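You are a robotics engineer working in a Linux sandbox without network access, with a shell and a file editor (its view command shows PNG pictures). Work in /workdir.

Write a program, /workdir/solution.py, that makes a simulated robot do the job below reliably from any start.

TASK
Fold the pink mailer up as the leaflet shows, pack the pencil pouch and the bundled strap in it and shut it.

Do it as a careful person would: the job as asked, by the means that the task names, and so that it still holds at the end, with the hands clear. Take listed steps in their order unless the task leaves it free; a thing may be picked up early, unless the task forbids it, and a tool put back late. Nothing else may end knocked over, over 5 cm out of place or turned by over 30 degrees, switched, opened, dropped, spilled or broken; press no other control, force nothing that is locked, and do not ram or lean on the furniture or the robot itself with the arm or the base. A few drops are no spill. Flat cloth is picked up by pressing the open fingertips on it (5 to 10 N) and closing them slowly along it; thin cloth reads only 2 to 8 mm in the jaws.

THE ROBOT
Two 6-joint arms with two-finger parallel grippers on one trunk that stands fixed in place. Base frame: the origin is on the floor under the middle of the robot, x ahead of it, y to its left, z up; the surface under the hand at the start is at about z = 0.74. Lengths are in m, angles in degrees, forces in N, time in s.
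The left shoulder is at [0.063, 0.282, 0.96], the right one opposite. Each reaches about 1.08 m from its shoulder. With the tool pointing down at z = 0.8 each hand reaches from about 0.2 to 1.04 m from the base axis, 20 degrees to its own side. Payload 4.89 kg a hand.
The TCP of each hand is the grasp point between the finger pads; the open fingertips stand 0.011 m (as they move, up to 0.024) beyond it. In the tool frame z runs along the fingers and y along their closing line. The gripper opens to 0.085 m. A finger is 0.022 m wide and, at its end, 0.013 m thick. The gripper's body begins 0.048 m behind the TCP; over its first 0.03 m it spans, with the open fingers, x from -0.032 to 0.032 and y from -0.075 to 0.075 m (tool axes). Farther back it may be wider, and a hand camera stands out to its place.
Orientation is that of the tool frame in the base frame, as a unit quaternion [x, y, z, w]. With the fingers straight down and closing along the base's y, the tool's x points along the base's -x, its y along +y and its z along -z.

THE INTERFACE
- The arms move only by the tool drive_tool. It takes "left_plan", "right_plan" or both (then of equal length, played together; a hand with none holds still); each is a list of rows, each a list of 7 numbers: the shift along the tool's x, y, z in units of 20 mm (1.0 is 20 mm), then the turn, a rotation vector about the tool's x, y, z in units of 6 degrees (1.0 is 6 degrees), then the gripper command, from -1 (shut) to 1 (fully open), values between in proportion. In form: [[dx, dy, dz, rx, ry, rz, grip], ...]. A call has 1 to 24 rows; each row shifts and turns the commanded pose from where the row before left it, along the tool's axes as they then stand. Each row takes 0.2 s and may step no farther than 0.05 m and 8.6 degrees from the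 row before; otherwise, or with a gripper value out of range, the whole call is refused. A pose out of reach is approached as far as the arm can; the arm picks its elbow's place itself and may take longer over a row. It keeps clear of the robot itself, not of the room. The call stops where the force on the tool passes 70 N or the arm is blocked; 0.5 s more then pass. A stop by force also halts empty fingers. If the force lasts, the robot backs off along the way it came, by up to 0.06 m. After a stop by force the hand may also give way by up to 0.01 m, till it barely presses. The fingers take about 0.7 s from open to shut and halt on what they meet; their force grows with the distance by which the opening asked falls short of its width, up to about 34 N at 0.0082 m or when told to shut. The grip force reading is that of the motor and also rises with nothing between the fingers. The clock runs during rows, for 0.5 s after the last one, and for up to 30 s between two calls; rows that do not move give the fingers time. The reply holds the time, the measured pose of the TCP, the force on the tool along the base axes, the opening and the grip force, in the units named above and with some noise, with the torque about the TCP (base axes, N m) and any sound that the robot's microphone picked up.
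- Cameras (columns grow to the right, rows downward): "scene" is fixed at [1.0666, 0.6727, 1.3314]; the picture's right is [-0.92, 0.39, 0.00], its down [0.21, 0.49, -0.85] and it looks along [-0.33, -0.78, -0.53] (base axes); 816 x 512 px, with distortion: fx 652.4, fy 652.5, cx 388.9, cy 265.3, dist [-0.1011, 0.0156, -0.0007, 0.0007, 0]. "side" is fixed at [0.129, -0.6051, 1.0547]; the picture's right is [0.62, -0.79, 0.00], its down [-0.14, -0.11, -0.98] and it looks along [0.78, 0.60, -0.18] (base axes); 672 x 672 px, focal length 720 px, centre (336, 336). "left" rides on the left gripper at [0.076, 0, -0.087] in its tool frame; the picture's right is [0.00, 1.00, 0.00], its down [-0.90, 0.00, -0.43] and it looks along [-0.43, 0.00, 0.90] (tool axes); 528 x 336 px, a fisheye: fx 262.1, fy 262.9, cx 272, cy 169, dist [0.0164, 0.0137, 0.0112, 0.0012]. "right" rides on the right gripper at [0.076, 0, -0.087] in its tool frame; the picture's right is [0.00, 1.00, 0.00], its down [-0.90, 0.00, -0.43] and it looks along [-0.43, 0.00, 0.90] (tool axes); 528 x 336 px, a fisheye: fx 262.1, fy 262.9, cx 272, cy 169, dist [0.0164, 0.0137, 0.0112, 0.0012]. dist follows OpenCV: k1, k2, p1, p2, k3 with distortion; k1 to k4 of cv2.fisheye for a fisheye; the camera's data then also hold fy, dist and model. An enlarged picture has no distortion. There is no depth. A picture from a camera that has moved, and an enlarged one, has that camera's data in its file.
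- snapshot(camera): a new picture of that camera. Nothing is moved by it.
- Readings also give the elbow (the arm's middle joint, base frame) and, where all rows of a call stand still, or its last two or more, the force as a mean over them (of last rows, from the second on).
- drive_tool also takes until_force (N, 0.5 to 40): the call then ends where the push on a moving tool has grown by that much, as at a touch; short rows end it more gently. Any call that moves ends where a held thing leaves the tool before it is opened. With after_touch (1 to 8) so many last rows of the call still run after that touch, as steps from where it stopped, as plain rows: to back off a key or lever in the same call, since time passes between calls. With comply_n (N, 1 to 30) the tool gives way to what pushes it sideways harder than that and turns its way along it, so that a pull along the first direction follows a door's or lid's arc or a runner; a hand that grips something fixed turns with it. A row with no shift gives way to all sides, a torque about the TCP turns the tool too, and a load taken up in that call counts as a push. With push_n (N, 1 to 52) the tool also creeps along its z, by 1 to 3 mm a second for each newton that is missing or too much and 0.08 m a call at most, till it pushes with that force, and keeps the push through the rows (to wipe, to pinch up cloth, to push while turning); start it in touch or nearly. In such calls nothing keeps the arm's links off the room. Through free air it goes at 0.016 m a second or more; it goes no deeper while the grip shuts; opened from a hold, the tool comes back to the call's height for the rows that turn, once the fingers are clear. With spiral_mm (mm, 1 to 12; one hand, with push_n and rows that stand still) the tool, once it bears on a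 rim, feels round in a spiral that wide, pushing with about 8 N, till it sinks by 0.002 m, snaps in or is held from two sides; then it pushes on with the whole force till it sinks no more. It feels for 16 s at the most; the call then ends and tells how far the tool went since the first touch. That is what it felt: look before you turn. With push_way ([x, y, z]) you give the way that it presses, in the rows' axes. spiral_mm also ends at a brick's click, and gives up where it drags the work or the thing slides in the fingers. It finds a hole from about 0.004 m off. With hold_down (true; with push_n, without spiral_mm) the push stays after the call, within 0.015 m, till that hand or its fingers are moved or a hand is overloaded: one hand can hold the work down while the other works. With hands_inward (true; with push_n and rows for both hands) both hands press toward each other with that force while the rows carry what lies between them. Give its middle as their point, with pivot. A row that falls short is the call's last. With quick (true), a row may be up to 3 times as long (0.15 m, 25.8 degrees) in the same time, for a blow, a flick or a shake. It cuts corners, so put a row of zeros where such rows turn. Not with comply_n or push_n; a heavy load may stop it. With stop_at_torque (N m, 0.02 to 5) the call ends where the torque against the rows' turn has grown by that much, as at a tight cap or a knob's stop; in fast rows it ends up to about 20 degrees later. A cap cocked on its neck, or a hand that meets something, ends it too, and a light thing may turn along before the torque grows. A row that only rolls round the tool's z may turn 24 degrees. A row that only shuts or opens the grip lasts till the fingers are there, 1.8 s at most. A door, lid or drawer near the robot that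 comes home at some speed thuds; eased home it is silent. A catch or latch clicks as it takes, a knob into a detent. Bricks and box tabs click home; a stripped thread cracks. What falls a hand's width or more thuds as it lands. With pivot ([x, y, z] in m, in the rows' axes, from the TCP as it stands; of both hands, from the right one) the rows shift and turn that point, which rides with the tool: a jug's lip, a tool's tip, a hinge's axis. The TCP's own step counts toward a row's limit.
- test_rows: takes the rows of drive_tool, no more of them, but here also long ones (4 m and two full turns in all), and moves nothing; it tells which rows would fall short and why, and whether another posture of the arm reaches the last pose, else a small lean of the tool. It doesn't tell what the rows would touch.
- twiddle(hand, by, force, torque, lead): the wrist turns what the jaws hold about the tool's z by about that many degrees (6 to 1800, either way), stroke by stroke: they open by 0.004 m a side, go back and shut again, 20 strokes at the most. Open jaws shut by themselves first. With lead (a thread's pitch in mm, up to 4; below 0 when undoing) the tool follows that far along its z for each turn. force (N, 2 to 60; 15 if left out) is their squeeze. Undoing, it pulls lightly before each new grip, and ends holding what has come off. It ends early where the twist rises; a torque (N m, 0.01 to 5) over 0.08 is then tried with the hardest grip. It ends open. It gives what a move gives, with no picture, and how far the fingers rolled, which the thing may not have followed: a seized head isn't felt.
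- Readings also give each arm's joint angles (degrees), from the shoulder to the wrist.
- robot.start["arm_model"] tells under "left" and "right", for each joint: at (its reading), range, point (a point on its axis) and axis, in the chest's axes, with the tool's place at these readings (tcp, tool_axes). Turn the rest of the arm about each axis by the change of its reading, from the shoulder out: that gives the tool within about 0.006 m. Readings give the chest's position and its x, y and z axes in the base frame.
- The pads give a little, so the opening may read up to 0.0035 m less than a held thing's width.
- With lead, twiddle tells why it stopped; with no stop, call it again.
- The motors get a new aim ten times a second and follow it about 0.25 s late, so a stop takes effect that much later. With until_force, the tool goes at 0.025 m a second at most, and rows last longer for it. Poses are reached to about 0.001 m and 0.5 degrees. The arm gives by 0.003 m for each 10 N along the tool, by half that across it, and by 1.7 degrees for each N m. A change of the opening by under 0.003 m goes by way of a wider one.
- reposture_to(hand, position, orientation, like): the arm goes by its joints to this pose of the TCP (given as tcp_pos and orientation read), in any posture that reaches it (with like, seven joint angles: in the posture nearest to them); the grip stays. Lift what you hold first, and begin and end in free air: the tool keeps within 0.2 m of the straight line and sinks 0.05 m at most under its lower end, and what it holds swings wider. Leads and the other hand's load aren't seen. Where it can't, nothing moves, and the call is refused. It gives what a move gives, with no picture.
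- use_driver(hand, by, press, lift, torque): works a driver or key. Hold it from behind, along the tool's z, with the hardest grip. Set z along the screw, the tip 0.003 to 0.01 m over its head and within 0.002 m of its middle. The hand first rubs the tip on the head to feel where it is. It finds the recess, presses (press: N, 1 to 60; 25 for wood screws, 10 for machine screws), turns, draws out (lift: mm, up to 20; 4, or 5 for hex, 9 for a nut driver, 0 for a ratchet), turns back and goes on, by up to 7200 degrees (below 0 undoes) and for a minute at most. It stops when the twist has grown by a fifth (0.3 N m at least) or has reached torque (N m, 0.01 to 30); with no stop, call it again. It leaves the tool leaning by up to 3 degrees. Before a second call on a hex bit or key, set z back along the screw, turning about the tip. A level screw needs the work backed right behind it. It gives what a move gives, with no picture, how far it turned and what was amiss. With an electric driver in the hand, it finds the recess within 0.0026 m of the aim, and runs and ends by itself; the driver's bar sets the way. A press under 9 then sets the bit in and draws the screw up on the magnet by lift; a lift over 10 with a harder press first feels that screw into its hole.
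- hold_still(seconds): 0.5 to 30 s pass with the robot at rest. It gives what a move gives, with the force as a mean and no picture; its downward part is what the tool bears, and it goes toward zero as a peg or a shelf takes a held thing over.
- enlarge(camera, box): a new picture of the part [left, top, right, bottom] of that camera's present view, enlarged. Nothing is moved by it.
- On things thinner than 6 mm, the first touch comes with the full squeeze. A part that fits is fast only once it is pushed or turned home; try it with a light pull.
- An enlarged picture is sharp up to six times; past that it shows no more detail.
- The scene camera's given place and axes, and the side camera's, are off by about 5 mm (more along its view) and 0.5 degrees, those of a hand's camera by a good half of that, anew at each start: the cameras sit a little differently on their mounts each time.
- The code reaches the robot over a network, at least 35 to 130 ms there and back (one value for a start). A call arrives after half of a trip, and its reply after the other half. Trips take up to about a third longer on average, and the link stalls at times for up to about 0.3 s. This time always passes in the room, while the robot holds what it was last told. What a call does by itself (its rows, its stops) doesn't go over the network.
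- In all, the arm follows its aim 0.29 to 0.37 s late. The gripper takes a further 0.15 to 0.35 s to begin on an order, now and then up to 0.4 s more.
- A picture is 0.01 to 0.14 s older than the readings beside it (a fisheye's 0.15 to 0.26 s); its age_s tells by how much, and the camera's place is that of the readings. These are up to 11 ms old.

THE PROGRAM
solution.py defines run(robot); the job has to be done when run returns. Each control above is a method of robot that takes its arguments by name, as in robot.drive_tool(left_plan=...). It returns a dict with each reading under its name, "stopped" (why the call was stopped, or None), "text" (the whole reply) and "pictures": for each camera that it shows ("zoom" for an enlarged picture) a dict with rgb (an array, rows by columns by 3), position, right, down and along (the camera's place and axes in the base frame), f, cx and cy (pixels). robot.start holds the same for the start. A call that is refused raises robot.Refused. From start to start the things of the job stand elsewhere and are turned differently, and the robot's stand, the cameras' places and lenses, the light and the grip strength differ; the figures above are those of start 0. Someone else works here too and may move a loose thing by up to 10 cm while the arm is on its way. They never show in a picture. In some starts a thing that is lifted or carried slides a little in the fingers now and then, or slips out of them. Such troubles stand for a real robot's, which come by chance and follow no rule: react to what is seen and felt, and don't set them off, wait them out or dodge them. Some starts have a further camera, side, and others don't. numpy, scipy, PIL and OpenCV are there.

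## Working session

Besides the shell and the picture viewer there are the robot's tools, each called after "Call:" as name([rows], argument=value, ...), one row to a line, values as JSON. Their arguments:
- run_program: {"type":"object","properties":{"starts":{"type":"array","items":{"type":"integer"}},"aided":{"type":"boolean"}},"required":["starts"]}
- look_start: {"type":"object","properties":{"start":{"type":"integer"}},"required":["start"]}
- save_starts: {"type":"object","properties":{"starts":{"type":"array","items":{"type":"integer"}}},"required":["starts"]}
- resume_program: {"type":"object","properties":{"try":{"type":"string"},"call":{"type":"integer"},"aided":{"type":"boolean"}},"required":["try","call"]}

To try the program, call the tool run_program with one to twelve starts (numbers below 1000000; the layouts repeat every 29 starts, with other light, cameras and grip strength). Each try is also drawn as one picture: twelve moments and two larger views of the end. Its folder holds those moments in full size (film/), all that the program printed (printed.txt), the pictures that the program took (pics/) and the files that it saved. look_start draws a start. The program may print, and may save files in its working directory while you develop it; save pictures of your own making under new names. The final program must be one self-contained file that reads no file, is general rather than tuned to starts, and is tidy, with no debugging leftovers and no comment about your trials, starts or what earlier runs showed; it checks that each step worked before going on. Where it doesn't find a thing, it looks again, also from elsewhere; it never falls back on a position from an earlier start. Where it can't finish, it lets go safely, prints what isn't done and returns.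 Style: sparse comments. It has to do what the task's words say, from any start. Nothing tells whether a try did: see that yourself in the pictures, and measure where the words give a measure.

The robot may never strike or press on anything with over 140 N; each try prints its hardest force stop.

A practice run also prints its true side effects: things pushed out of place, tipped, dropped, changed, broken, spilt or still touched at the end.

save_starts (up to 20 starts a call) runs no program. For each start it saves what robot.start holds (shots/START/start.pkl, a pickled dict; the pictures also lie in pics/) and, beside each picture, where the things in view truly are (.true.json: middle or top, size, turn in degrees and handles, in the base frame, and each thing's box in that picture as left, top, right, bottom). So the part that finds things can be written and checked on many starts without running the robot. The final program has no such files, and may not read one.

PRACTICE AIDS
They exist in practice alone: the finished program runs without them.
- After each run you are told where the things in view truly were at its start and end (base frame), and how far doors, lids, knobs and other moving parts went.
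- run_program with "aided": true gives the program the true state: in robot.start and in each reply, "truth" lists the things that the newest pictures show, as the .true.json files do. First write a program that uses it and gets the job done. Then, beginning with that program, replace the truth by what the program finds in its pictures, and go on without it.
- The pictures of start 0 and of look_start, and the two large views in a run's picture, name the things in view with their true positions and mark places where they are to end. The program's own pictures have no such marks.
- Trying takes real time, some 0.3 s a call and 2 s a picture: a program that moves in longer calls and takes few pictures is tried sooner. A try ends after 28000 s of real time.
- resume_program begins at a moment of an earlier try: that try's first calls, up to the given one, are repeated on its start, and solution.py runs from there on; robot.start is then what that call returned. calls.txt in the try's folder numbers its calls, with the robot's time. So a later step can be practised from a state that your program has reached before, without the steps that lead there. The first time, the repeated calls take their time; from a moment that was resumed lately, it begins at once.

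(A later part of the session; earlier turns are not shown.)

```bash
cd /workdir; cat src/5_job.py
```

```text
class Job(Hands):
    def __init__(self, robot):
        super().__init__(robot)
        self.items = [Item('pencil pouch', (125, 50, 18), GREY, STRIPE, (125, 12)),
                      Item('bundled strap', (110, 36, 16), BLUE, TAN, (42, 36))]
        self.bench = self.place = self.carrier = self.closer = None

    def steps(self):
        """Each step with the creases that are in doubt if it fails."""
        pouch, strap = self.items
        return [('finding the things', self.survey, []),
                ('raising the front wall', self.raise_front, ['front']),
                ('drawing the blank near', self.carry, ['front']),
                ('raising the back wall', self.raise_back, ['back', 'front', 'lid']),
                ('folding the right ears', self.right_ears, ['back', 'front']),
                ('folding the left ears', lambda: self.fold_ears('left'), ['back', 'front']),
                ('folding the right wall', self.first_side, ['back', 'front', 'right', *ears('right'), *ears('left')]),
                ('folding the left wall', self.second_side, ['left', *ears('left')]),
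                ('packing the pouch', lambda: self.pack(pouch, CARD), ['lid']),
                ('packing the strap', lambda: self.pack(strap, CARD + pouch.height), ['lid']),
                ('folding the tuck flap and one wing', self.first_flaps, ['lid', 'tuck']),
                ('folding the other wing', self.second_wing, ['lid', 'tuck']),
                ('shutting the lid', self.shut, ['lid', 'tuck'])]

    def overview(self, x, apart):
        self.travel({hand: self.mailer.frame.into(Pose.of_tip(vec(x, -k * apart, BENCH + 360), tool(-90 * k)))
                     for hand, k in SIDE.items()}, 360)
        return self.look(*SIDE)

    def survey(self):
        """Finds the blank, the bench and the items, and learns from the blank how the cameras sit on the hands."""
        for x, apart in (720, 230), (640, 300), (780, 180):
            self.gains.clear()
            pictures = self.overview(x, apart)
            mailer, share = fit(locate(self.mailer, pictures, (680, 0, -80), (230, 330, 100)), pictures, {})
            if share > .3:
                break
        else:
            raise Trouble('the blank is not to be seen')
        x, y, _ = mailer.frame.o
        self.travel({hand: self.mailer.frame.into(Pose.of_tip(vec(x - 50, y / 2 - k * 170, BENCH + 300), tool(180, 0, 10)))
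                     for hand, k in SIDE.items()}, 300)
        pictures += self.look(*SIDE)
        self.mailer, share = fit(mailer, pictures, {}, list(self.mount.values()))
        self.bench = find_bench(pictures, self.mailer)
        if share < .6 or self.bench is None:
            raise Trouble('the blank is not seen clearly')
        for item in self.items:
            item.frame = item.find(pictures[:2], self.bench.out(vec(300, 260, 0)), 380, CLEAR)
            if item.frame is None:
                self.sight(item)

    def front_wall(self, angle, out, aside):
        return self.mailer.folded({'front': angle}).point('front', out, aside)

    def worker(self):
        """The hand that lifts the front wall, and where the other holds the base down."""
        for hand in ('right', 'left') if self.mailer.frame.yaw > -95 else ('left', 'right'):
            k = SIDE[hand]
            pin = Pose.of_paddle(vec(-10 * k, 40, CARD), tool(90 + 45 * k, 90 + 45 * k, 33), -UP)
            if self.reaches(OTHER[hand], pin.raised(120), pin) and self.reaches(hand, self.upright_pinch(hand)):
                return hand, pin
        raise Trouble('the blank is out of reach')

    @staticmethod
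    def upright_pinch(hand):
        return Pose.of_tip(vec(35 * SIDE[hand], -54, 32), tool(OUTWARD[hand]))

    def raise_front(self):
        """The inner face of an open finger presses on the wall's edge, lifts it by friction and sweeps it over."""
        hand, pin = self.worker()
        aside, R = 35 * SIDE[hand], tool(OUTWARD[hand], 270, 4)

        def finger(point, gap=FULL):
            return Pose.of_finger(point, R, gap, -BACK)

        def sweep(angle):
            if angle > 90:
                return finger(self.front_wall(angle, 45, aside), 30)
            return finger(self.front_wall(angle, 58.8, aside) - 14 * UP, np.interp(angle, (55, 90), (60, 30)))

        self.travel({hand: finger(vec(aside, -179, 0))}, 170)
        self.pin(OTHER[hand], pin, 30, 170)
        self.watch([hand], 'front')
        if np.linalg.norm(self.stands(OTHER[hand]).p - pin.p) > 15:
            raise Trouble('the blank has moved')
        for _ in range(6):
            angle = self.mailer.angle['front']
            edge = self.front_wall(angle, 58.8, aside)
            start = finger(edge - vec(0, 6, min(edge[2] + 1.5, 14)))
            self.go(hand, start.shifted(vec(0, -angle / 2, 8)))
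            if angle > 38:
                break
            newtons, by = (12, 25) if angle < 3 else (10, 40)
            self.go(hand, start, start.shifted(5 * BACK), step=3)
            self.push(hand, newtons, BACK)
            arc = [self.front_wall(angle + a, 58.8, 0) - self.front_wall(angle, 58.8, 0) for a in range(5, by + 1, 5)]
            self.push(hand, newtons, BACK, *map(self.at(hand).shifted, arc), step=3)
            self.expect({'front': angle + by})
            self.watch(SIDE, 'front')
            self.rebase(hand)
            if self.mailer.angle['front'] > 38:
                break
            self.go(hand, self.at(hand).shifted(vec(0, -14, -8)))
            self.expect({'front': max(0, self.mailer.angle['front'] * .6 - 6)})
        self.require('front', 38)
        self.go(hand, sweep(60), step=2)
        self.go(hand, *map(sweep, (70, 80, 90, 100, 110, 120, 130, 137, 143, 130, 115, 100, 90)), step=8)
        self.go(hand, self.upright_pinch(hand).jaws(60))
        self.lift(OTHER[hand], 30)
        self.expect({'front': 72})
        self.inspect([OTHER[hand]], 'front')
        self.require('front', 55)
        self.carrier = hand

    def work_place(self):
        """Near the front edge of the bench, clear of the items and as squarely before the robot as can be."""
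        def merit(frame):
            room, far = rim.query(frame.into(spots))[0].min(), self.bench.into(frame.o)[0] - 290
            return min(room, 45) + 2 * min(room, 30) - .2 * abs(frame.o[1]) - max(0, far)

        spots = np.vstack([item.footprint() for item in self.items])
        rim, yaw = spatial.KDTree(self.mailer.rim()[0]), np.clip(self.bench.yaw, -106, -74)
        depth = 80 + 75 * abs(np.sin(np.radians(yaw - self.bench.yaw)))
        return max((Frame(*self.bench.out(vec(x, depth, 0))[:2], yaw) for x in range(220, 341, 10)), key=merit)

    def grasp_front(self, hand):
        pinch = self.upright_pinch(hand)
        if np.linalg.norm(self.stands(hand).tip() - pinch.tip()) > 15:
            self.approach(hand, pinch.jaws(60), 60, 150)
        self.go(hand, pinch.jaws(30))
        self.pinch(hand, pinch, CARD)
        self.expect({'front': 90})

    def draw(self, hand, goal, tilt):
        """Takes the mailer by its front wall and draws it to the goal, tilted so far."""
        self.grasp_front(hand)
        grasp = self.at(hand)
        tilted = grasp.turned(vec(0, 270, 0), ACROSS, -tilt)
        self.go(hand, tilted, step=10, swing=4)
        self.mailer = Mailer(goal, self.mailer.angle)
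        self.stand_by(OTHER[hand], height=200)
        self.go(hand, tilted, step=15, swing=3)
        self.go(hand, grasp, step=10)
        self.inspect([OTHER[hand]], 'front')
        self.require_place(goal, 30)
        self.place = goal

    def carry(self):
        self.draw(self.carrier, self.work_place(), 14)

    def get_under_lid(self, hand):
        """The other hand tips the blank by its front wall, so that the shut fingers can slip under the lid."""
        holder, k = OTHER[hand], -SIDE[hand]
        if not self.holds_card(holder):
            self.grasp_front(holder)
        grasp, under = self.at(holder), Pose.of_tip(vec(-60 * k, 238, 12), from_side(hand, 52))
        self.go(holder, grasp.turned(vec(215 * k, 50, 0), vec(-145, 215 * k, 0), 16), step=10, swing=4)
        self.feel(holder, CARD)
        beside = under.shifted(-42 * k * ACROSS)
        self.travel({hand: beside}, 170, beside, under)
        self.go(holder, grasp, step=10, swing=4)
        self.release(holder, 60, 60)
        self.expect({'front': 70, 'back': 6, 'lid': 4})

    def raise_back(self):
        """One hand holds the blank down, the other swings the lid over with the back wall and presses the crease."""
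        holder, hand = self.carrier, OTHER[self.carrier]
        k = SIDE[holder]

        def swing(angle):
            bent = self.mailer.folded({'back': angle, 'lid': 0})
            point = bent.point('back', 187, -60 * k, -10) - 14 * UP * np.cos(np.radians(min(angle, 90)))
            return Pose.of_tip(point, from_side(hand, 52))

        def press(angle, out=50, aside=-20):
            bent = self.mailer.folded({'back': angle})
            return Pose.of_paddle(bent.point('back', out, aside * k), tool(OUTWARD[holder], 90, 20), -BACK)

        if self.mailer.angle['back'] < 20:
            self.get_under_lid(hand)
            self.pin(holder, Pose.of_paddle(vec(45 * k, -20, CARD), tool(270, OUTWARD[holder], 20), -UP), 25, 100)
            self.watch(SIDE)
            self.go(hand, *map(swing, (15, 25, 35, 45, 55, 65, 75, 85, 75, 65, 55, 45, 40)), step=25)
            self.lift(holder, 90)
            self.expect({'back': 41, 'lid': 2})
        else:
            beside = swing(min(45, self.mailer.angle['back'] - 12)).shifted(-100 * k * ACROSS)
            self.travel({hand: beside}, 170, beside, beside.shifted(100 * k * ACROSS))
        self.pin(holder, Pose.of_paddle(vec(143 * k, -12, CARD), tool(OUTWARD[holder], OUTWARD[holder], 27), -UP), 25, 100)
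        self.watch(SIDE, 'back')
        self.require('back', 20)
        self.go(hand, *map(swing, range(45, 136, 10)), step=25)
        self.go(hand, press(133, 180, -50), press(133), step=15)
        self.go(hand, *map(press, (150, 158, 166, 174, 180)), step=4, slack=35)
        self.go(hand, press(140), *(Pose.of_tip(vec(x * k, y, z), tool(OUTWARD[holder], 90, lean))
                                    for x, y, z, lean in ((-20, 65, 50, 12), (-20, 150, 60, 0), (-170, 140, 130, 0))))
        self.lift(holder, 100)
        self.expect({'front': 70, 'back': 80, 'left back ear': -12, 'right back ear': -12})
        self.inspect(SIDE, 'back', 'front', 'lid')
        self.require('back', 68)

    def hold_front(self, hand):
        if self.holds_card(hand):
            return
        pinch = Pose.of_tip(vec(30 * SIDE[hand], -54, 32), from_side(hand, 30)).turned(vec(0, -54, CARD / 2), ACROSS, 3)
        self.approach(hand, pinch.jaws(60), 50, 130)
        self.pinch(hand, pinch, CARD)
        self.expect({'front': 87})
        self.inspect([OTHER[hand]], 'back')

    def fold_ears(self, hand):
        k, R = SIDE[hand], from_side(hand, 50)
        self.hold_front(OTHER[hand])
        held = self.mailer.frame
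        for wall, j, out, aside in ('back', 1, 31, vec(-5 * k, 48, 0)), ('front', -1, 27, vec(0, -28, 0)):
            ear = '%s %s ear' % (hand, wall)

            def sweep(angle):
                return self.mailer.pushing(ear, angle, out, 77 * j, R)

            clear = sweep(95).shifted(45 * k * ACROSS)
            self.approach(hand, sweep(0).shifted(aside), 70, 120)
            self.go(hand, *map(sweep, (*range(0, 136, 15), 148)), step=10)
            stuck = self.resisted(hand, 9)
            self.go(hand, sweep(120), sweep(95), clear, clear.back(50))
            if stuck:
                raise Trouble('the %s sticks' % ear)
            self.expect({ear: 75})
        self.inspect([hand], 'back', *ears(hand))
        self.require_place(held, 8)
        for ear in ears(hand):
            self.require(ear, 55)

    def ears_stand_out(self, hand):
        return self.mailer.angle[hand + ' outer'] < 30 and min(self.mailer.angle[ear] for ear in ears(hand)) < 68

    def right_ears(self):
        self.fold_ears('right')
        self.release('left', 60, 60)
        self.expect({'front': 80})
        self.inspect(SIDE, 'front', 'back')

    def nudge_back(self, hand):
        """A push on the lid's wing brings the back wall upright again."""
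        def push(angle):
            return self.mailer.folded({'back': angle}).pushing(hand + ' wing', 0, 38, 165.6, from_side(hand, 60))

        behind = push(self.mailer.angle['back'] - 9)
        self.approach(hand, behind, 60, 150)
        self.go(hand, push(80), push(91), push(80), push(74), step=5)
        self.go(hand, push(74).back(60))
        self.expect({'back': 83})
        self.inspect([hand], 'back')

    def clasp_ears(self, hand):
        """Takes both ears of one side by their tips and presses them down, which holds both walls upright."""
        k, holder, back = SIDE[hand], OTHER[hand], min(84, self.mailer.angle['back'])
        self.go(holder, self.at(holder).turned(vec(0, -54, CARD / 2), ACROSS, 86 - back), swing=2)
        pinch = Pose.of_tip(vec(87.5 * k, 6.5, 20), from_front(25))
        self.approach(hand, pinch.shifted(7 * k * ACROSS).jaws(50), 70, 120)
        self.go(hand, pinch, step=2)
        self.pinch(hand, pinch, CARD)
        self.release(holder, 50, 60)
        for _ in range(3):
            self.sink(hand, (88 - back) / 1.1)
            self.expect({'front': 87, 'back': 87, **dict.fromkeys(ears(hand), 90)})
            self.inspect([holder], 'back')
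            back = self.mailer.angle['back']
            if back > 85:
                break
        self.require('back', 78)

    @staticmethod
    def inner_finger(hand, x, z, lean, gap):
        return Pose.of_finger(vec(SIDE[hand] * x, -2, z), tool(270, OUTWARD[hand], lean), gap, -SIDE[hand] * ACROSS)

    def raise_side(self, hand, pivot, tip):
        """The other hand tips the mailer; the shut fingers get under the side flap and lay it over the ears."""
        k, holder = SIDE[hand], OTHER[hand]

        def paddle(x, z, slope, lean, spin):
            normal = vec(-k * np.sin(np.radians(slope)), 0, np.cos(np.radians(slope)))
            R = tool(OUTWARD[holder] + k * spin, OUTWARD[hand], lean)
            return Pose.of_paddle(vec(k * x, -2, z) - normal * CARD / 2, R, normal)

        def rising(angle, lean, spin=0):
            out = np.interp(angle, (45, 92), (68, 90))
            return paddle(90.7 + out * np.cos(np.radians(angle)), 1.5 + out * np.sin(np.radians(angle)), angle, lean, spin)

        def laying(angle, lean):
            return paddle(90.7 - 44 * np.sin(np.radians(angle)), 60.6 + 44 * np.cos(np.radians(angle)), 90 + angle, lean, 90)

        grasp, beside = self.at(holder), rising(19, 35).shifted(66 * k * ACROSS)
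        self.go(holder, grasp.turned(-k * pivot * ACROSS, BACK, -k * tip), step=5)
        self.travel({hand: beside}, 90, beside, rising(19, 55))
        self.both({holder: [grasp], hand: [rising(28, 55)]}, step=6)
< truncated lines 300-354 >
...d):
        self.inspect(SIDE, hand, 'back', 'lid')
        self.require(hand + ' outer', 80)
        self.expect(dict(zip(creases(hand), LATCHED)))

    def first_side(self):
        if self.ears_stand_out('right'):
            self.right_ears()
        if self.ears_stand_out('left'):
            self.fold_ears('left')
        self.hold_front('right')
        self.nudge_back('left')
        self.clasp_ears('left')
        self.roll_side('right', 215, 8)
        self.release('left', 50, 60)
        self.expect({'left front ear': 73, 'left back ear': 71})
        self.check_side('right')

    def second_side(self):
        if self.ears_stand_out('left'):
            self.fold_ears('left')
        self.hold_front('right')
        self.roll_side('left', 92, 12)
        self.release('right', 50, 60)
        self.check_side('left')

    def sight(self, item):
        """Finds the item on the bench, looking from several places if need be."""
        pictures = []
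        for x, apart, least in (720, 230, CLEAR), (800, 180, CLEAR), (620, 300, LIKELY):
            pictures += self.overview(x, apart)
            item.frame = item.find(pictures, self.bench.out(vec(320, 260, 0)), 420, least)
            if item.frame:
                return self.stand_by(*SIDE)
        raise Trouble('the %s is not to be seen' % item.name)

    def passage(self, item, hand, azimuth, lean):
        """The grasp across the item with the camera that way, and the way round the lid to the front of the mailer."""
        k, middle = SIDE[hand], self.mailer.frame.into(item.frame.o)
        middle[2] = 4 + 11 * np.sin(np.radians(lean))
        grasp, R = Pose.of_tip(middle, tool(azimuth, azimuth, lean), item.width), tool(OUTWARD[hand], OUTWARD[hand], lean)
        behind, beside = (Pose.of_tip(vec(200 * k, y, 45), R, item.width) for y in (np.clip(middle[1], -25, 215), -25))
        frame = self.mailer.frame
        turning = [frame.into(pose) for pose in self.across(hand, frame.out(grasp.raised(45)), frame.out(behind))]
        return [grasp, grasp.raised(45), *turning, beside, beside.raised(95)]

    def plan(self, item):
        """The hand, camera azimuth and lean with which the item can be taken, or None."""
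        frame = self.mailer.frame
        hand = 'left' if frame.into(item.frame.o)[0] < 0 else 'right'
        ends = sorted((item.frame.yaw + by for by in (0, 180)), key=lambda end: heading(end) @ self.bench.R[:, 1])
        for lean in 0, 12, 22:
            for end in ends[:1 if lean else 2]:
                try:
                    path = self.passage(item, hand, end - frame.yaw, lean)
                except Trouble:
                    continue
                if self.reaches(hand, path[0].back(90), *path) and self.clearance(path[0].back(90), *path) > 8:
                    return hand, end - frame.yaw, lean
        return None

    def draw_near(self, item):
        """The shut fingers press on the item and slide it toward a free spot beside the lid."""
        middle = self.mailer.frame.into(item.frame.o) * (1, 1, 0)
        hand = 'left' if middle[0] < 0 else 'right'
        way = vec(205 * SIDE[hand], 170, 0) - middle
        way *= min(1, 110 / np.linalg.norm(way))
        azimuth = 270 + 25 * SIDE[hand]
        press = Pose.of_paddle(middle + item.height * UP, tool(azimuth, azimuth, 28), -UP)
        if self.clearance(press.raised(120), press, press.shifted(way)) < 5:
            press = Pose.of_tip(middle + item.height * UP, tool(OUTWARD[hand]))
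        self.fetch(hand, press.raised(100))
        if self.spot(item, hand):
            self.pin(hand, press, 8, 100)
            self.push(hand, 8, -UP, self.at(hand).shifted(way), step=6)
            self.lift(hand, 100)
            self.spot(item, hand)

    def fetch(self, hand, pose):
        """Goes to a pose behind the mailer, round the lid."""
        if self.stands(hand).tip()[1] < 100 < pose.tip()[1]:
            self.travel({hand: Pose.of_tip(vec(240 * SIDE[hand], 150, 130), tool(OUTWARD[hand]))}, 130)
        self.travel({hand: pose}, pose.tip()[2])

    def spot(self, item, hand):
        """Looks at the item from close by. Tells whether it is still where it was."""
        before, item.frame = item.frame, item.find(self.look(hand), item.frame.o, 130, LIKELY)
        if item.frame is None:
            self.sight(item)
            return False
        return np.linalg.norm((item.frame.o - before.o)[:2]) < 8 and abs(item.frame.R[:, 0] @ before.R[:, 1]) < .12

    def pick(self, item):
        """Brings the item beside the mailer. Returns the hand, its lean and how far the item has slid in it."""
        for _ in range(10):
            if np.all(np.abs(self.mailer.frame.into(item.frame.o)[:2]) < (95, 60)):
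                raise Trouble('the %s lies across the mailer' % item.name)
            plan = self.plan(item)
            if plan is None:
                self.draw_near(item)
                continue
            hand, azimuth, lean = plan
            self.fetch(hand, self.passage(item, *plan)[0].jaws(FULL).back(90))
            if self.spot(item, hand):
                break
        else:
            raise Trouble('the %s cannot be taken' % item.name)
        azimuth += (item.frame.yaw - self.mailer.frame.yaw - azimuth + 90) % 180 - 90
        grasp, *path = self.passage(item, hand, azimuth, lean)
        around = grasp.jaws(item.width + 24)
        self.go(hand, around.back(60), around.back(28))
        if self.go(hand, around, step=5, until_force=8):
            raise Trouble('a finger has met the %s' % item.name)
        self.pinch(hand, grasp.jaws(item.width - 12), item.width)
        self.go(hand, *(pose.jaws(item.width - 12) for pose in path), step=20, swing=6)
        self.feel(hand, item.width)
        x, y, z = self.pose(hand).tip()
        held = Frame(x, y, self.mailer.frame.yaw + OUTWARD[hand], z - grasp.tip()[2])
        return hand, lean, item.slid(*self.look(hand), held)

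    def packed(self, item, floor, hand):
        """Looks into the mailer. Tells whether the item lies there."""
        over = Pose.of_tip(vec(0, -30, 115), turn(ACROSS, 8) @ tool(OUTWARD[hand]), FULL)
        self.go(hand, over)
        pictures = self.look(hand)
        self.go(hand, over.shifted(200 * SIDE[hand] * ACROSS))
        self.inspect(SIDE)
        return item.find(pictures, self.mailer.frame.o, 50, FAINT, BENCH + floor, PINK) is not None

    def pack(self, item, floor):
        if item.frame is None:
            hand = self.nearer_hand()
            self.travel({hand: Pose.of_tip(vec(200 * SIDE[hand], -30, 115), tool(OUTWARD[hand]), FULL)}, 115)
            if self.packed(item, floor, hand):
                return
            self.sight(item)
        try:
            hand, lean, slid = self.pick(item)
        finally:
            item.frame = None
        angle = np.radians(lean)
        low = 70 - 43 * np.cos(angle) + 13 * np.sin(angle)
        x, y = -SIDE[hand] * slid, min(0, self.mailer.point('lid', 35, 0, CARD / 2)[1] - 66)
        R = turn(ACROSS, 8) @ tool(OUTWARD[hand], OUTWARD[hand], lean)
        over, near, inside = (Pose.of_tip(vec(x, *at), R, item.width).jaws(item.width - 12)
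                              for at in ((y - 8, 95), (y, low + 12), (y, low)))
        self.go(hand, over, step=20)
        self.feel(hand, item.width)
        self.go(hand, near, step=12)
        self.go(hand, inside, step=3, until_force=4)
        self.grip(hand, item.width + 7)
        self.go(hand, self.at(hand).shifted(vec(0, -10, 70)))
        if not self.packed(item, floor, hand):
            raise Trouble('the %s is not in the mailer' % item.name)

    def slope(self):
        """How far the lid has come from flat open."""
        return self.mailer.angle['back'] + self.mailer.angle['lid']

    def lid(self, slope=None):
        """The mailer with its lid at that slope, and the turn from an upright lid to that."""
        slope = self.slope() if slope is None else slope
        return self.mailer.folded({'lid': slope - self.mailer.angle['back']}), turn(ACROSS, slope - 90)

    def fold_tuck(self, hand):
        k, (mailer, tilt) = SIDE[hand], self.lid()

        def sweep(angle):
            return mailer.pushing('tuck', angle, 42, 10 * k, tilt @ from_side(hand, 20))

        behind = sweep(0).shifted(20 * tilt @ BACK)
        self.travel({hand: behind}, 250, behind)
        self.go(hand, *map(sweep, (*range(0, 106, 15), 117)), step=10)
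        self.go(hand, sweep(100), sweep(80), sweep(62), sweep(62).back(50))
        self.expect({'tuck': 60})

    def fold_wing(self, hand):
        k, (mailer, tilt) = SIDE[hand], self.lid()

        def sweep(angle):
            R = tilt @ turn(UP, -k * np.interp(angle, (90, 150), (0, 30))) @ from_side(hand, 60)
            return mailer.pushing(hand + ' wing', angle, 38, 165.6, R)

        self.approach(hand, sweep(0).shifted(20 * tilt @ BACK), 60, 200)
        self.go(hand, *map(sweep, (*range(0, 151, 15), 160, 170, 174)), step=10)
        self.go(hand, sweep(140), sweep(120), sweep(100), sweep(80), sweep(80).back(60))
        self.expect({hand + ' wing': 90})

    def first_flaps(self):
        holder = self.closer = self.closer or self.nearer_hand()
        hand, (mailer, tilt) = OTHER[holder], self.lid()
        pinch = Pose.of_tip(mailer.point('lid', 65, 60 * SIDE[holder], 0), tilt @ from_side(holder, 60))
        self.approach(holder, pinch.jaws(60), 110, 150)
        self.pinch(holder, pinch, CARD)
        self.inspect([hand])
        self.fold_tuck(hand)
        self.fold_wing(hand)
        self.release(holder, 60, 110)
        self.inspect(SIDE, 'back', 'tuck', hand + ' wing')
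        self.require('tuck', 45)
        self.require(hand + ' wing', 65)

    def nearer_hand(self):
        return 'left' if self.mailer.frame.o[1] > -45 else 'right'

    def second_wing(self):
        hand, holder = self.closer, OTHER[self.closer]
        pinch = Pose.of_tip(vec(87.4 * SIDE[holder], -8, 43), from_front(42))
        self.approach(holder, pinch.jaws(28), 70, 120)
        self.pinch(holder, pinch, 10)
        self.go(holder, pinch.turned(pinch.tip() * (1, 1, 0), BACK, 1.5 * SIDE[holder]))
        self.stand_by(hand)
        self.fold_wing(hand)
        self.go(holder, pinch)
        self.release(holder, 28, 90)
        self.inspect(SIDE, hand + ' wing', 'lid', 'back')
        self.require(hand + ' wing', 65)

    def reopen(self, hand, to):
        """The shut fingers get under the tuck flap from the side and swing the lid back."""
        def under(slope):
            return Pose.of_tip(self.lid(slope)[0].point('lid', 108, 62 * SIDE[hand], 0), from_side(hand, 72))

        slopes = np.linspace(min(self.slope() + 34, 172), to, 10)
        self.approach(hand, under(slopes[0]), 80, 100)
        self.go(hand, *map(under, (*slopes, 105, 125)), under(125).back(80), step=10)
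        self.expect({'lid': 12})
        self.inspect([hand], 'lid', 'tuck')

    def tuck_in(self, hand):
        """The jaws take the ridge of lid and tuck flap between them and steer the flap in behind the front wall."""
        holder, aside, gap = OTHER[hand], 22 * SIDE[hand], 32

        def on_lid(slope, out, lean):
            return Pose.of_finger(self.lid(slope)[0].point('lid', out, aside), tool(OUTWARD[hand], 270, lean), gap, BACK)

        def astride(slope, tuck):
            mailer, lean = self.lid(slope)[0].folded({'tuck': tuck}), np.interp(slope, (92, 158), (0, 26))
            lid, flap = ([mailer.point(name, out, aside) for out in (0, 1)] for name in ('lid', 'tuck'))
            span = flap[0] - lid[0] + gap * turn(ACROSS, lean) @ BACK
            return on_lid(slope, np.linalg.solve(np.c_[lid[1] - lid[0], flap[0] - flap[1]][1:], span[1:])[0], lean)

        def steer(*stations, step=8):
            self.go(hand, *(astride(*at) for at in stations), step=step)
            if self.gap(hand) > gap + 6 or self.resisted(hand, 12):
                raise Trouble('a flap catches on a wall')

        outward = tool(OUTWARD[holder], OUTWARD[holder], 25)
        self.pin(holder, Pose.of_tip(vec(86 * SIDE[holder], 0, 64), outward, x=-11), 20, 120)
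        for to in 84, 76, 68:
            if self.slope() > 104:
                self.reopen(hand, to)
        catch = astride(self.slope(), 108)
        self.approach(hand, catch.back(45).shifted(5 * BACK), 30, 240)
        self.go(hand, catch.back(8).shifted(3 * BACK), catch, step=5)
        steer((100, 110), (110, 111), (122, 112))
        steer((132, 113), (142, 113))
        steer((150, 113), (158, 108), (163, 100), step=5)
        self.go(hand, on_lid(168, 76, 5), on_lid(178, 76, -10), on_lid(183, 76, -10), step=5, swing=5)
        self.lift(hand, 90)
        self.lift(holder, 80)
        self.expect({'back': 89, 'lid': 90, 'tuck': 90, 'left wing': 90, 'right wing': 90})
        self.stand_by(holder)

    def shut(self):
        """At last the fingers press on the lid and draw it forward, which sets the tuck flap hard against the front wall."""
        hand = self.closer
        if self.slope() < 162:
            self.tuck_in(hand)
        self.pin(hand, Pose.of_tip(vec(0, -22, 59), tool(OUTWARD[hand])), 12, 110)
        self.push(hand, 14, -UP, self.at(hand).shifted(-8 * BACK), step=2)
        self.rebase(hand)
        self.go(hand, self.at(hand).shifted(14 * UP), step=3)
        self.lift(hand, 70)
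        pictures = self.inspect(SIDE, 'lid')
        self.expect({'lid': lid_fold(self.mailer, pictures)})
        self.require('lid', 178 - self.mailer.angle['back'])

    def recover(self, unsure):
        """Finds the mailer anew, from above if need be, and draws it back to its place if it has been shifted."""
        self.stand_by(*SIDE, height=250)
        try:
            self.inspect(SIDE, *unsure)
        except Trouble:
            self.mailer = locate(self.mailer, self.overview(680, 230), (640, 0, -80), (230, 330, 100))
            self.inspect(SIDE, *unsure)
        if self.place and not self.closer and self.mailer.frame.apart(self.place) > 40:
            hand = self.nearer_hand()
            self.draw(hand, self.place, 0)
            self.release(hand, 60, 60)
            self.inspect(SIDE, 'front', *unsure)

    def attempt(self, step, unsure):
        for tried in range(TRIES):
            try:
                if tried and self.bench:
                    self.recover(unsure)
                return step()
            except Trouble as trouble:
                if tried == TRIES - 1:
                    raise
                print('Trying again, as %s.' % trouble)
                self.let_go()


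def run(robot):
    job = Job(robot)
    steps = job.steps()
    for done, (_, step, unsure) in enumerate(steps):
        try:
            job.attempt(step, unsure)
        except (Trouble, robot.Refused) as trouble:
            job.let_go()
            print('Stopped, as %s. Not done: %s.' % (trouble, ', '.join(name for name, *_ in steps[done:])))
            return
    print('The mailer is folded, packed and shut.')
```

```bash
cd /workdir; sed -n 296,358p src/5_job.py; cat src/4_hands.py
```

```text
        grasp, beside = self.at(holder), rising(19, 35).shifted(66 * k * ACROSS)
        self.go(holder, grasp.turned(-k * pivot * ACROSS, BACK, -k * tip), step=5)
        self.travel({hand: beside}, 90, beside, rising(19, 55))
        self.both({holder: [grasp], hand: [rising(28, 55)]}, step=6)
        self.go(hand, rising(36, 55), rising(45, 55), step=4)
        self.expect(dict(zip(creases(hand), (45, 8, 6))))
        self.confirm(hand)
        self.go(hand, rising(55, 52), rising(65, 46, 20), rising(75, 40, 45), rising(85, 34, 70), rising(92, 30, 90), step=12)
        self.go(hand, laying(20, 28), laying(40, 20), laying(56, 12), laying(70, 4), step=8)
        self.go(hand, *(self.inner_finger(hand, 56, 76, 4, gap) for gap in range(0, 67, 6)))
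        self.go(hand, *(self.inner_finger(hand, *at) for at in ((55, 74, 12, 66), (54, 72, 22, 66), (53, 68, 22, 56))), step=6)

    def confirm(self, hand):
        """Checks that the side flap has come up and that the mailer has not slipped while it was tipped."""
        held = self.mailer
        self.watch([hand], hand, 'back')
        self.require('back', 78)
        self.require(hand + ' outer', 30)
        self.require_place(held.frame, 10)
        self.mailer = held

    def gather_side(self, hand):
        """The open jaws take up a side flap that stands half folded."""
        first, *path = (self.inner_finger(hand, *at, 48) for at in ((135, 85, 38), (110, 78, 38), (86, 69, 38), (71, 78, 38),
                                                                    (51, 75, 30)))
        self.approach(hand, first.shifted(25 * SIDE[hand] * ACROSS), 30, 150)
        self.go(hand, first, *path, step=6)

    def roll_side(self, hand, pivot, tip):
        """The jaws close on the wall from both sides and, with the palm on its top, bring the tabs into their slots."""
        def astride(x, z, gap, lean=42, y=26):
            return Pose.of_tip(vec(SIDE[hand] * x, y, z), from_front(lean), gap)

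        if self.mailer.angle[hand + ' outer'] < 35:
            self.raise_side(hand, pivot, tip)
        else:
            self.gather_side(hand)
        self.go(hand, self.inner_finger(hand, 51, 62, 20, 47), step=6)
        self.go(hand, *(self.inner_finger(hand, *at) for at in (
            (48, 49, 12, 47), (49, 38, 5, 45), (51, 26, 0, 43), (54, 15, 0, 39), (63, 15, 0, 30), (70, 16, 0, 23),
            (76, 18, 0, 17))), step=10)
        if self.gap(hand) > 30:
            raise Trouble('the %s wall does not roll in' % hand)
        self.expect({**dict(zip(creases(hand), LATCHED)), **dict.fromkeys(ears(hand), 90)})
        self.go(hand, astride(85, 24, 17, 20, 10), astride(86, 26, 17))
        self.heard = ''
        for z in 11, 7, 3, 7, 16, 7:
            self.go(hand, astride(86, z, 17), step=4)
            self.go(hand, astride(87.5, z, 6))
            self.go(hand, astride(87.5, z, 13))
            if 'click' in self.heard:
                break
        self.push(hand, 32 if 'click' in self.heard else 45, -UP, *[self.at(hand)] * 8)
        self.rebase(hand)
        self.go(hand, astride(87.5, 24, 13))
        self.grip(hand, 40)
        self.lift(hand, 80)

    def check_side(self, hand):
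        self.inspect(SIDE, hand, 'back', 'lid')
        self.require(hand + ' outer', 80)
        self.expect(dict(zip(creases(hand), LATCHED)))



class Hands(Arms):
    """Moves and looks in the frame of the mailer."""

    def __init__(self, robot):
        super().__init__(robot)
        self.mailer = Mailer(Frame(0, 0, 0))
        self.mount, self.gains = {hand: np.zeros(6) for hand in SIDE}, {}

    def at(self, hand):
        return self.mailer.frame.into(self.aim[hand])

    def stands(self, hand):
        return self.mailer.frame.into(self.pose(hand))

    def reaches(self, hand, *poses):
        return self.linkage[hand].reaches(*map(self.mailer.frame.out, poses))

    def clearance(self, *poses):
        """The least distance between the hand and the mailer on the way through the poses."""
        rim, parts = self.mailer.rim()[0], vec(((0, 0, -5), (13, 62, 29)), ((0, 0, -65), (19, 75, 30)),
                                               ((21, 0, -102), (76, 18, 18)), ((0, 0, -150), (40, 40, 55)))
        stops = [(a.p + t * (b.p - a.p), (a, b)[round(t)].R) for a, b in zip(poses, poses[1:]) for t in np.linspace(0, 1, 8)]
        return min(np.linalg.norm((np.abs((rim - p) @ R - middle) - half).clip(0), axis=1).min()
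                   for p, R in stops for middle, half in parts)

    def both(self, paths, slack=20, **options):
        paths = {hand: [self.mailer.frame.out(pose) for pose in path] for hand, path in paths.items()}
        for _ in range(4):
            stopped = self.move(paths, **options)
            if 'left the tool' not in str(stopped) or 'push_n' in options:
                break
            hand, path = next(iter(paths.items()))
            done = min(np.argmin([np.linalg.norm(pose.p - self.aim[hand].p) for pose in path]) + 1, len(path) - 1)
            paths = {hand: path[done:] for hand, path in paths.items()}
        if 'until_force' in options or 'push_n' in options:
            return stopped
        for hand, path in paths.items():
            if stopped or np.linalg.norm(self.pose(hand).p - path[-1].p) > slack:
                raise Trouble('the %s hand did not get to its place' % hand)

    def go(self, hand, *path, **options):
        return self.both({hand: path}, **options)

    def grip(self, hand, gap):
        self.go(hand, self.at(hand).jaws(gap))

    def push(self, hand, newtons, way, *path, **options):
        """Pushes that way along the path, or on the spot, and goes on pushing."""
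        way = [float(v) for v in self.at(hand).R.T @ way]
        self.go(hand, *(path or [self.at(hand)] * 5), push_n=newtons, push_way=way, hold_down=True, **options)

    def lift(self, hand, by):
        self.rebase(hand)
        self.go(hand, self.at(hand).shifted(UP * by))

    def route(self, hand, goal, height):
        """The way to above the goal, with the fingertips at least so high."""
        frame, start = self.mailer.frame, self.linkage[hand].drawn_in(self.aim[hand].raised(BENCH + height))
        return [frame.into(pose) for pose in (start, *self.across(hand, start, frame.out(goal.raised(height))))]

    def travel(self, goals, height, *then):
        routes = {hand: self.route(hand, goal, height) + list(then) for hand, goal in goals.items()}
        longest = max(map(len, routes.values()))
        self.both({hand: route + route[-1:] * (longest - len(route)) for hand, route in routes.items()})

    def approach(self, hand, pose, by, height):
        """Comes to the pose along the fingers."""
        self.travel({hand: pose.back(by)}, height, pose.back(by))
        if self.go(hand, pose, until_force=8) and np.linalg.norm(self.stands(hand).p - pose.p) > 7:
            raise Trouble('the %s hand has met something' % hand)

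    def resisted(self, hand, newtons):
        return np.linalg.norm(self.force(hand)) > newtons

    def pin(self, hand, pose, newtons, height):
        self.travel({hand: pose}, height, pose.shifted(8 * UP))
        if not self.go(hand, pose.shifted(-6 * UP), until_force=3, step=3):
            raise Trouble('the %s hand found nothing to hold down' % hand)
        self.push(hand, newtons, -UP)

    def sink(self, hand, by):
        """Presses what the hand holds down by that much, then takes the load off."""
        depth = self.stands(hand).p[2] - by
        for _ in range(14):
            left = self.stands(hand).p[2] - depth
            if left < .7 or self.resisted(hand, 34):
                break
            self.go(hand, self.at(hand).shifted(-UP * np.clip(left, 1, 3)), step=3)
        self.go(hand, self.at(hand).shifted(.35 * self.force(hand) @ self.mailer.frame.R))

    def pinch(self, hand, pose, thickness):
        self.go(hand, pose, step=3)
        self.go(hand, pose)
        self.feel(hand, thickness)

    def feel(self, hand, thickness):
        if not thickness - 2.2 - .04 * thickness < self.gap(hand) < thickness + 4:
            raise Trouble('the %s hand does not hold what it should' % hand)

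    def holds_card(self, hand):
        return 1.5 < self.gap(hand) < 7

    def release(self, hand, gap, by):
        self.grip(hand, gap)
        self.go(hand, self.at(hand).back(by))

    def stand_by(self, *hands, nearer=0, height=150):
        """The hands go to their own sides, from where their cameras see the mailer."""
        yaw = self.mailer.frame.yaw
        poses = {hand: Pose.of_tip(vec(SIDE[hand] * (220 - nearer), -30 - nearer, 170), from_side(hand, 50)) for hand in hands}
        self.travel({hand: pose.turned(0 * UP, UP, np.clip(yaw, -110, -70) - yaw) for hand, pose in poses.items()}, height)

    def let_go(self):
        """Each hand puts down what it carries, opens a little, draws back and rises."""
        for hand in sorted(SIDE, key=lambda hand: -self.pose(hand).p[2]):
            if self.gap(hand) > max(30, self.aim[hand].gap + 8) and not self.resisted(hand, 4):
                self.move({hand: [self.aim[hand].shifted(UP * (BENCH - self.aim[hand].tip()[2]))]}, until_force=4)
            self.rebase(hand, min(FULL, self.gap(hand) + 25))
            here = self.aim[hand]
            clear = here.back(60 if here.tip()[2] < BENCH + 230 else 0)
            for pose in here, clear, self.linkage[hand].drawn_in(clear.raised(BENCH + 250)):
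                self.move({hand: [pose]})

    def look(self, *hands):
        self.wait()
        return [self.develop(hand, self.robot.snapshot(camera=hand)['pictures'][hand]) for hand in hands]

    def develop(self, hand, data):
        """A camera's first picture sets its white balance."""
        if hand not in self.gains:
            self.gains[hand] = white_balance(data['rgb'])
        return Picture(data, self.mount[hand], self.gains[hand])

    def expect(self, angles):
        self.mailer = self.mailer.folded(angles)

    def recognise(self, pictures, unsure):
        """Brings the mailer's place and folds up to date, if the pictures show it."""
        wanted = [crease for name in unsure for crease in creases(name)]
        doubt = {name: 12 if name in wanted else 3 for name, angle in self.mailer.angle.items() if angle or name in wanted}
        for wide in False, True:
            mailer, frame = self.mailer, self.mailer.frame
            if wide:
                mailer = locate(mailer, pictures, (*frame.o[:2], frame.yaw), (130, 130, 50))
            mailer, share = fit(mailer, pictures, doubt)
            for name in unsure:
                mailer = refold(mailer, pictures, name)
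            if unsure:
                mailer, share = fit(mailer, pictures, doubt)
            if share > .6:
                self.mailer = Mailer(mailer.frame, self.mailer.angle).folded({name: mailer.angle[name] for name in wanted})
                return True
        return False

    def watch(self, hands, *unsure):
        """Looks at the mailer with the cameras of these hands, where they are."""
        if not any(self.recognise(self.look(*hands), unsure) for _ in range(2)):
            raise Trouble('the mailer is not to be seen')

    def inspect(self, hands, *unsure):
        """Looks at the mailer with free hands, if need be from several places."""
        for nearer in 0, 60, -50:
            self.stand_by(*hands, nearer=nearer)
            pictures = self.look(*hands)
            if self.recognise(pictures, unsure):
                return pictures
        raise Trouble('the mailer is not to be seen')

    def require_place(self, frame, within):
        if self.mailer.frame.apart(frame) > within:
            raise Trouble('the mailer has slipped')

    def require(self, name, least):
        if self.mailer.angle[name] < least:
            raise Trouble('the %s panel is folded by only %.0f degrees' % (name, self.mailer.angle[name]))
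```

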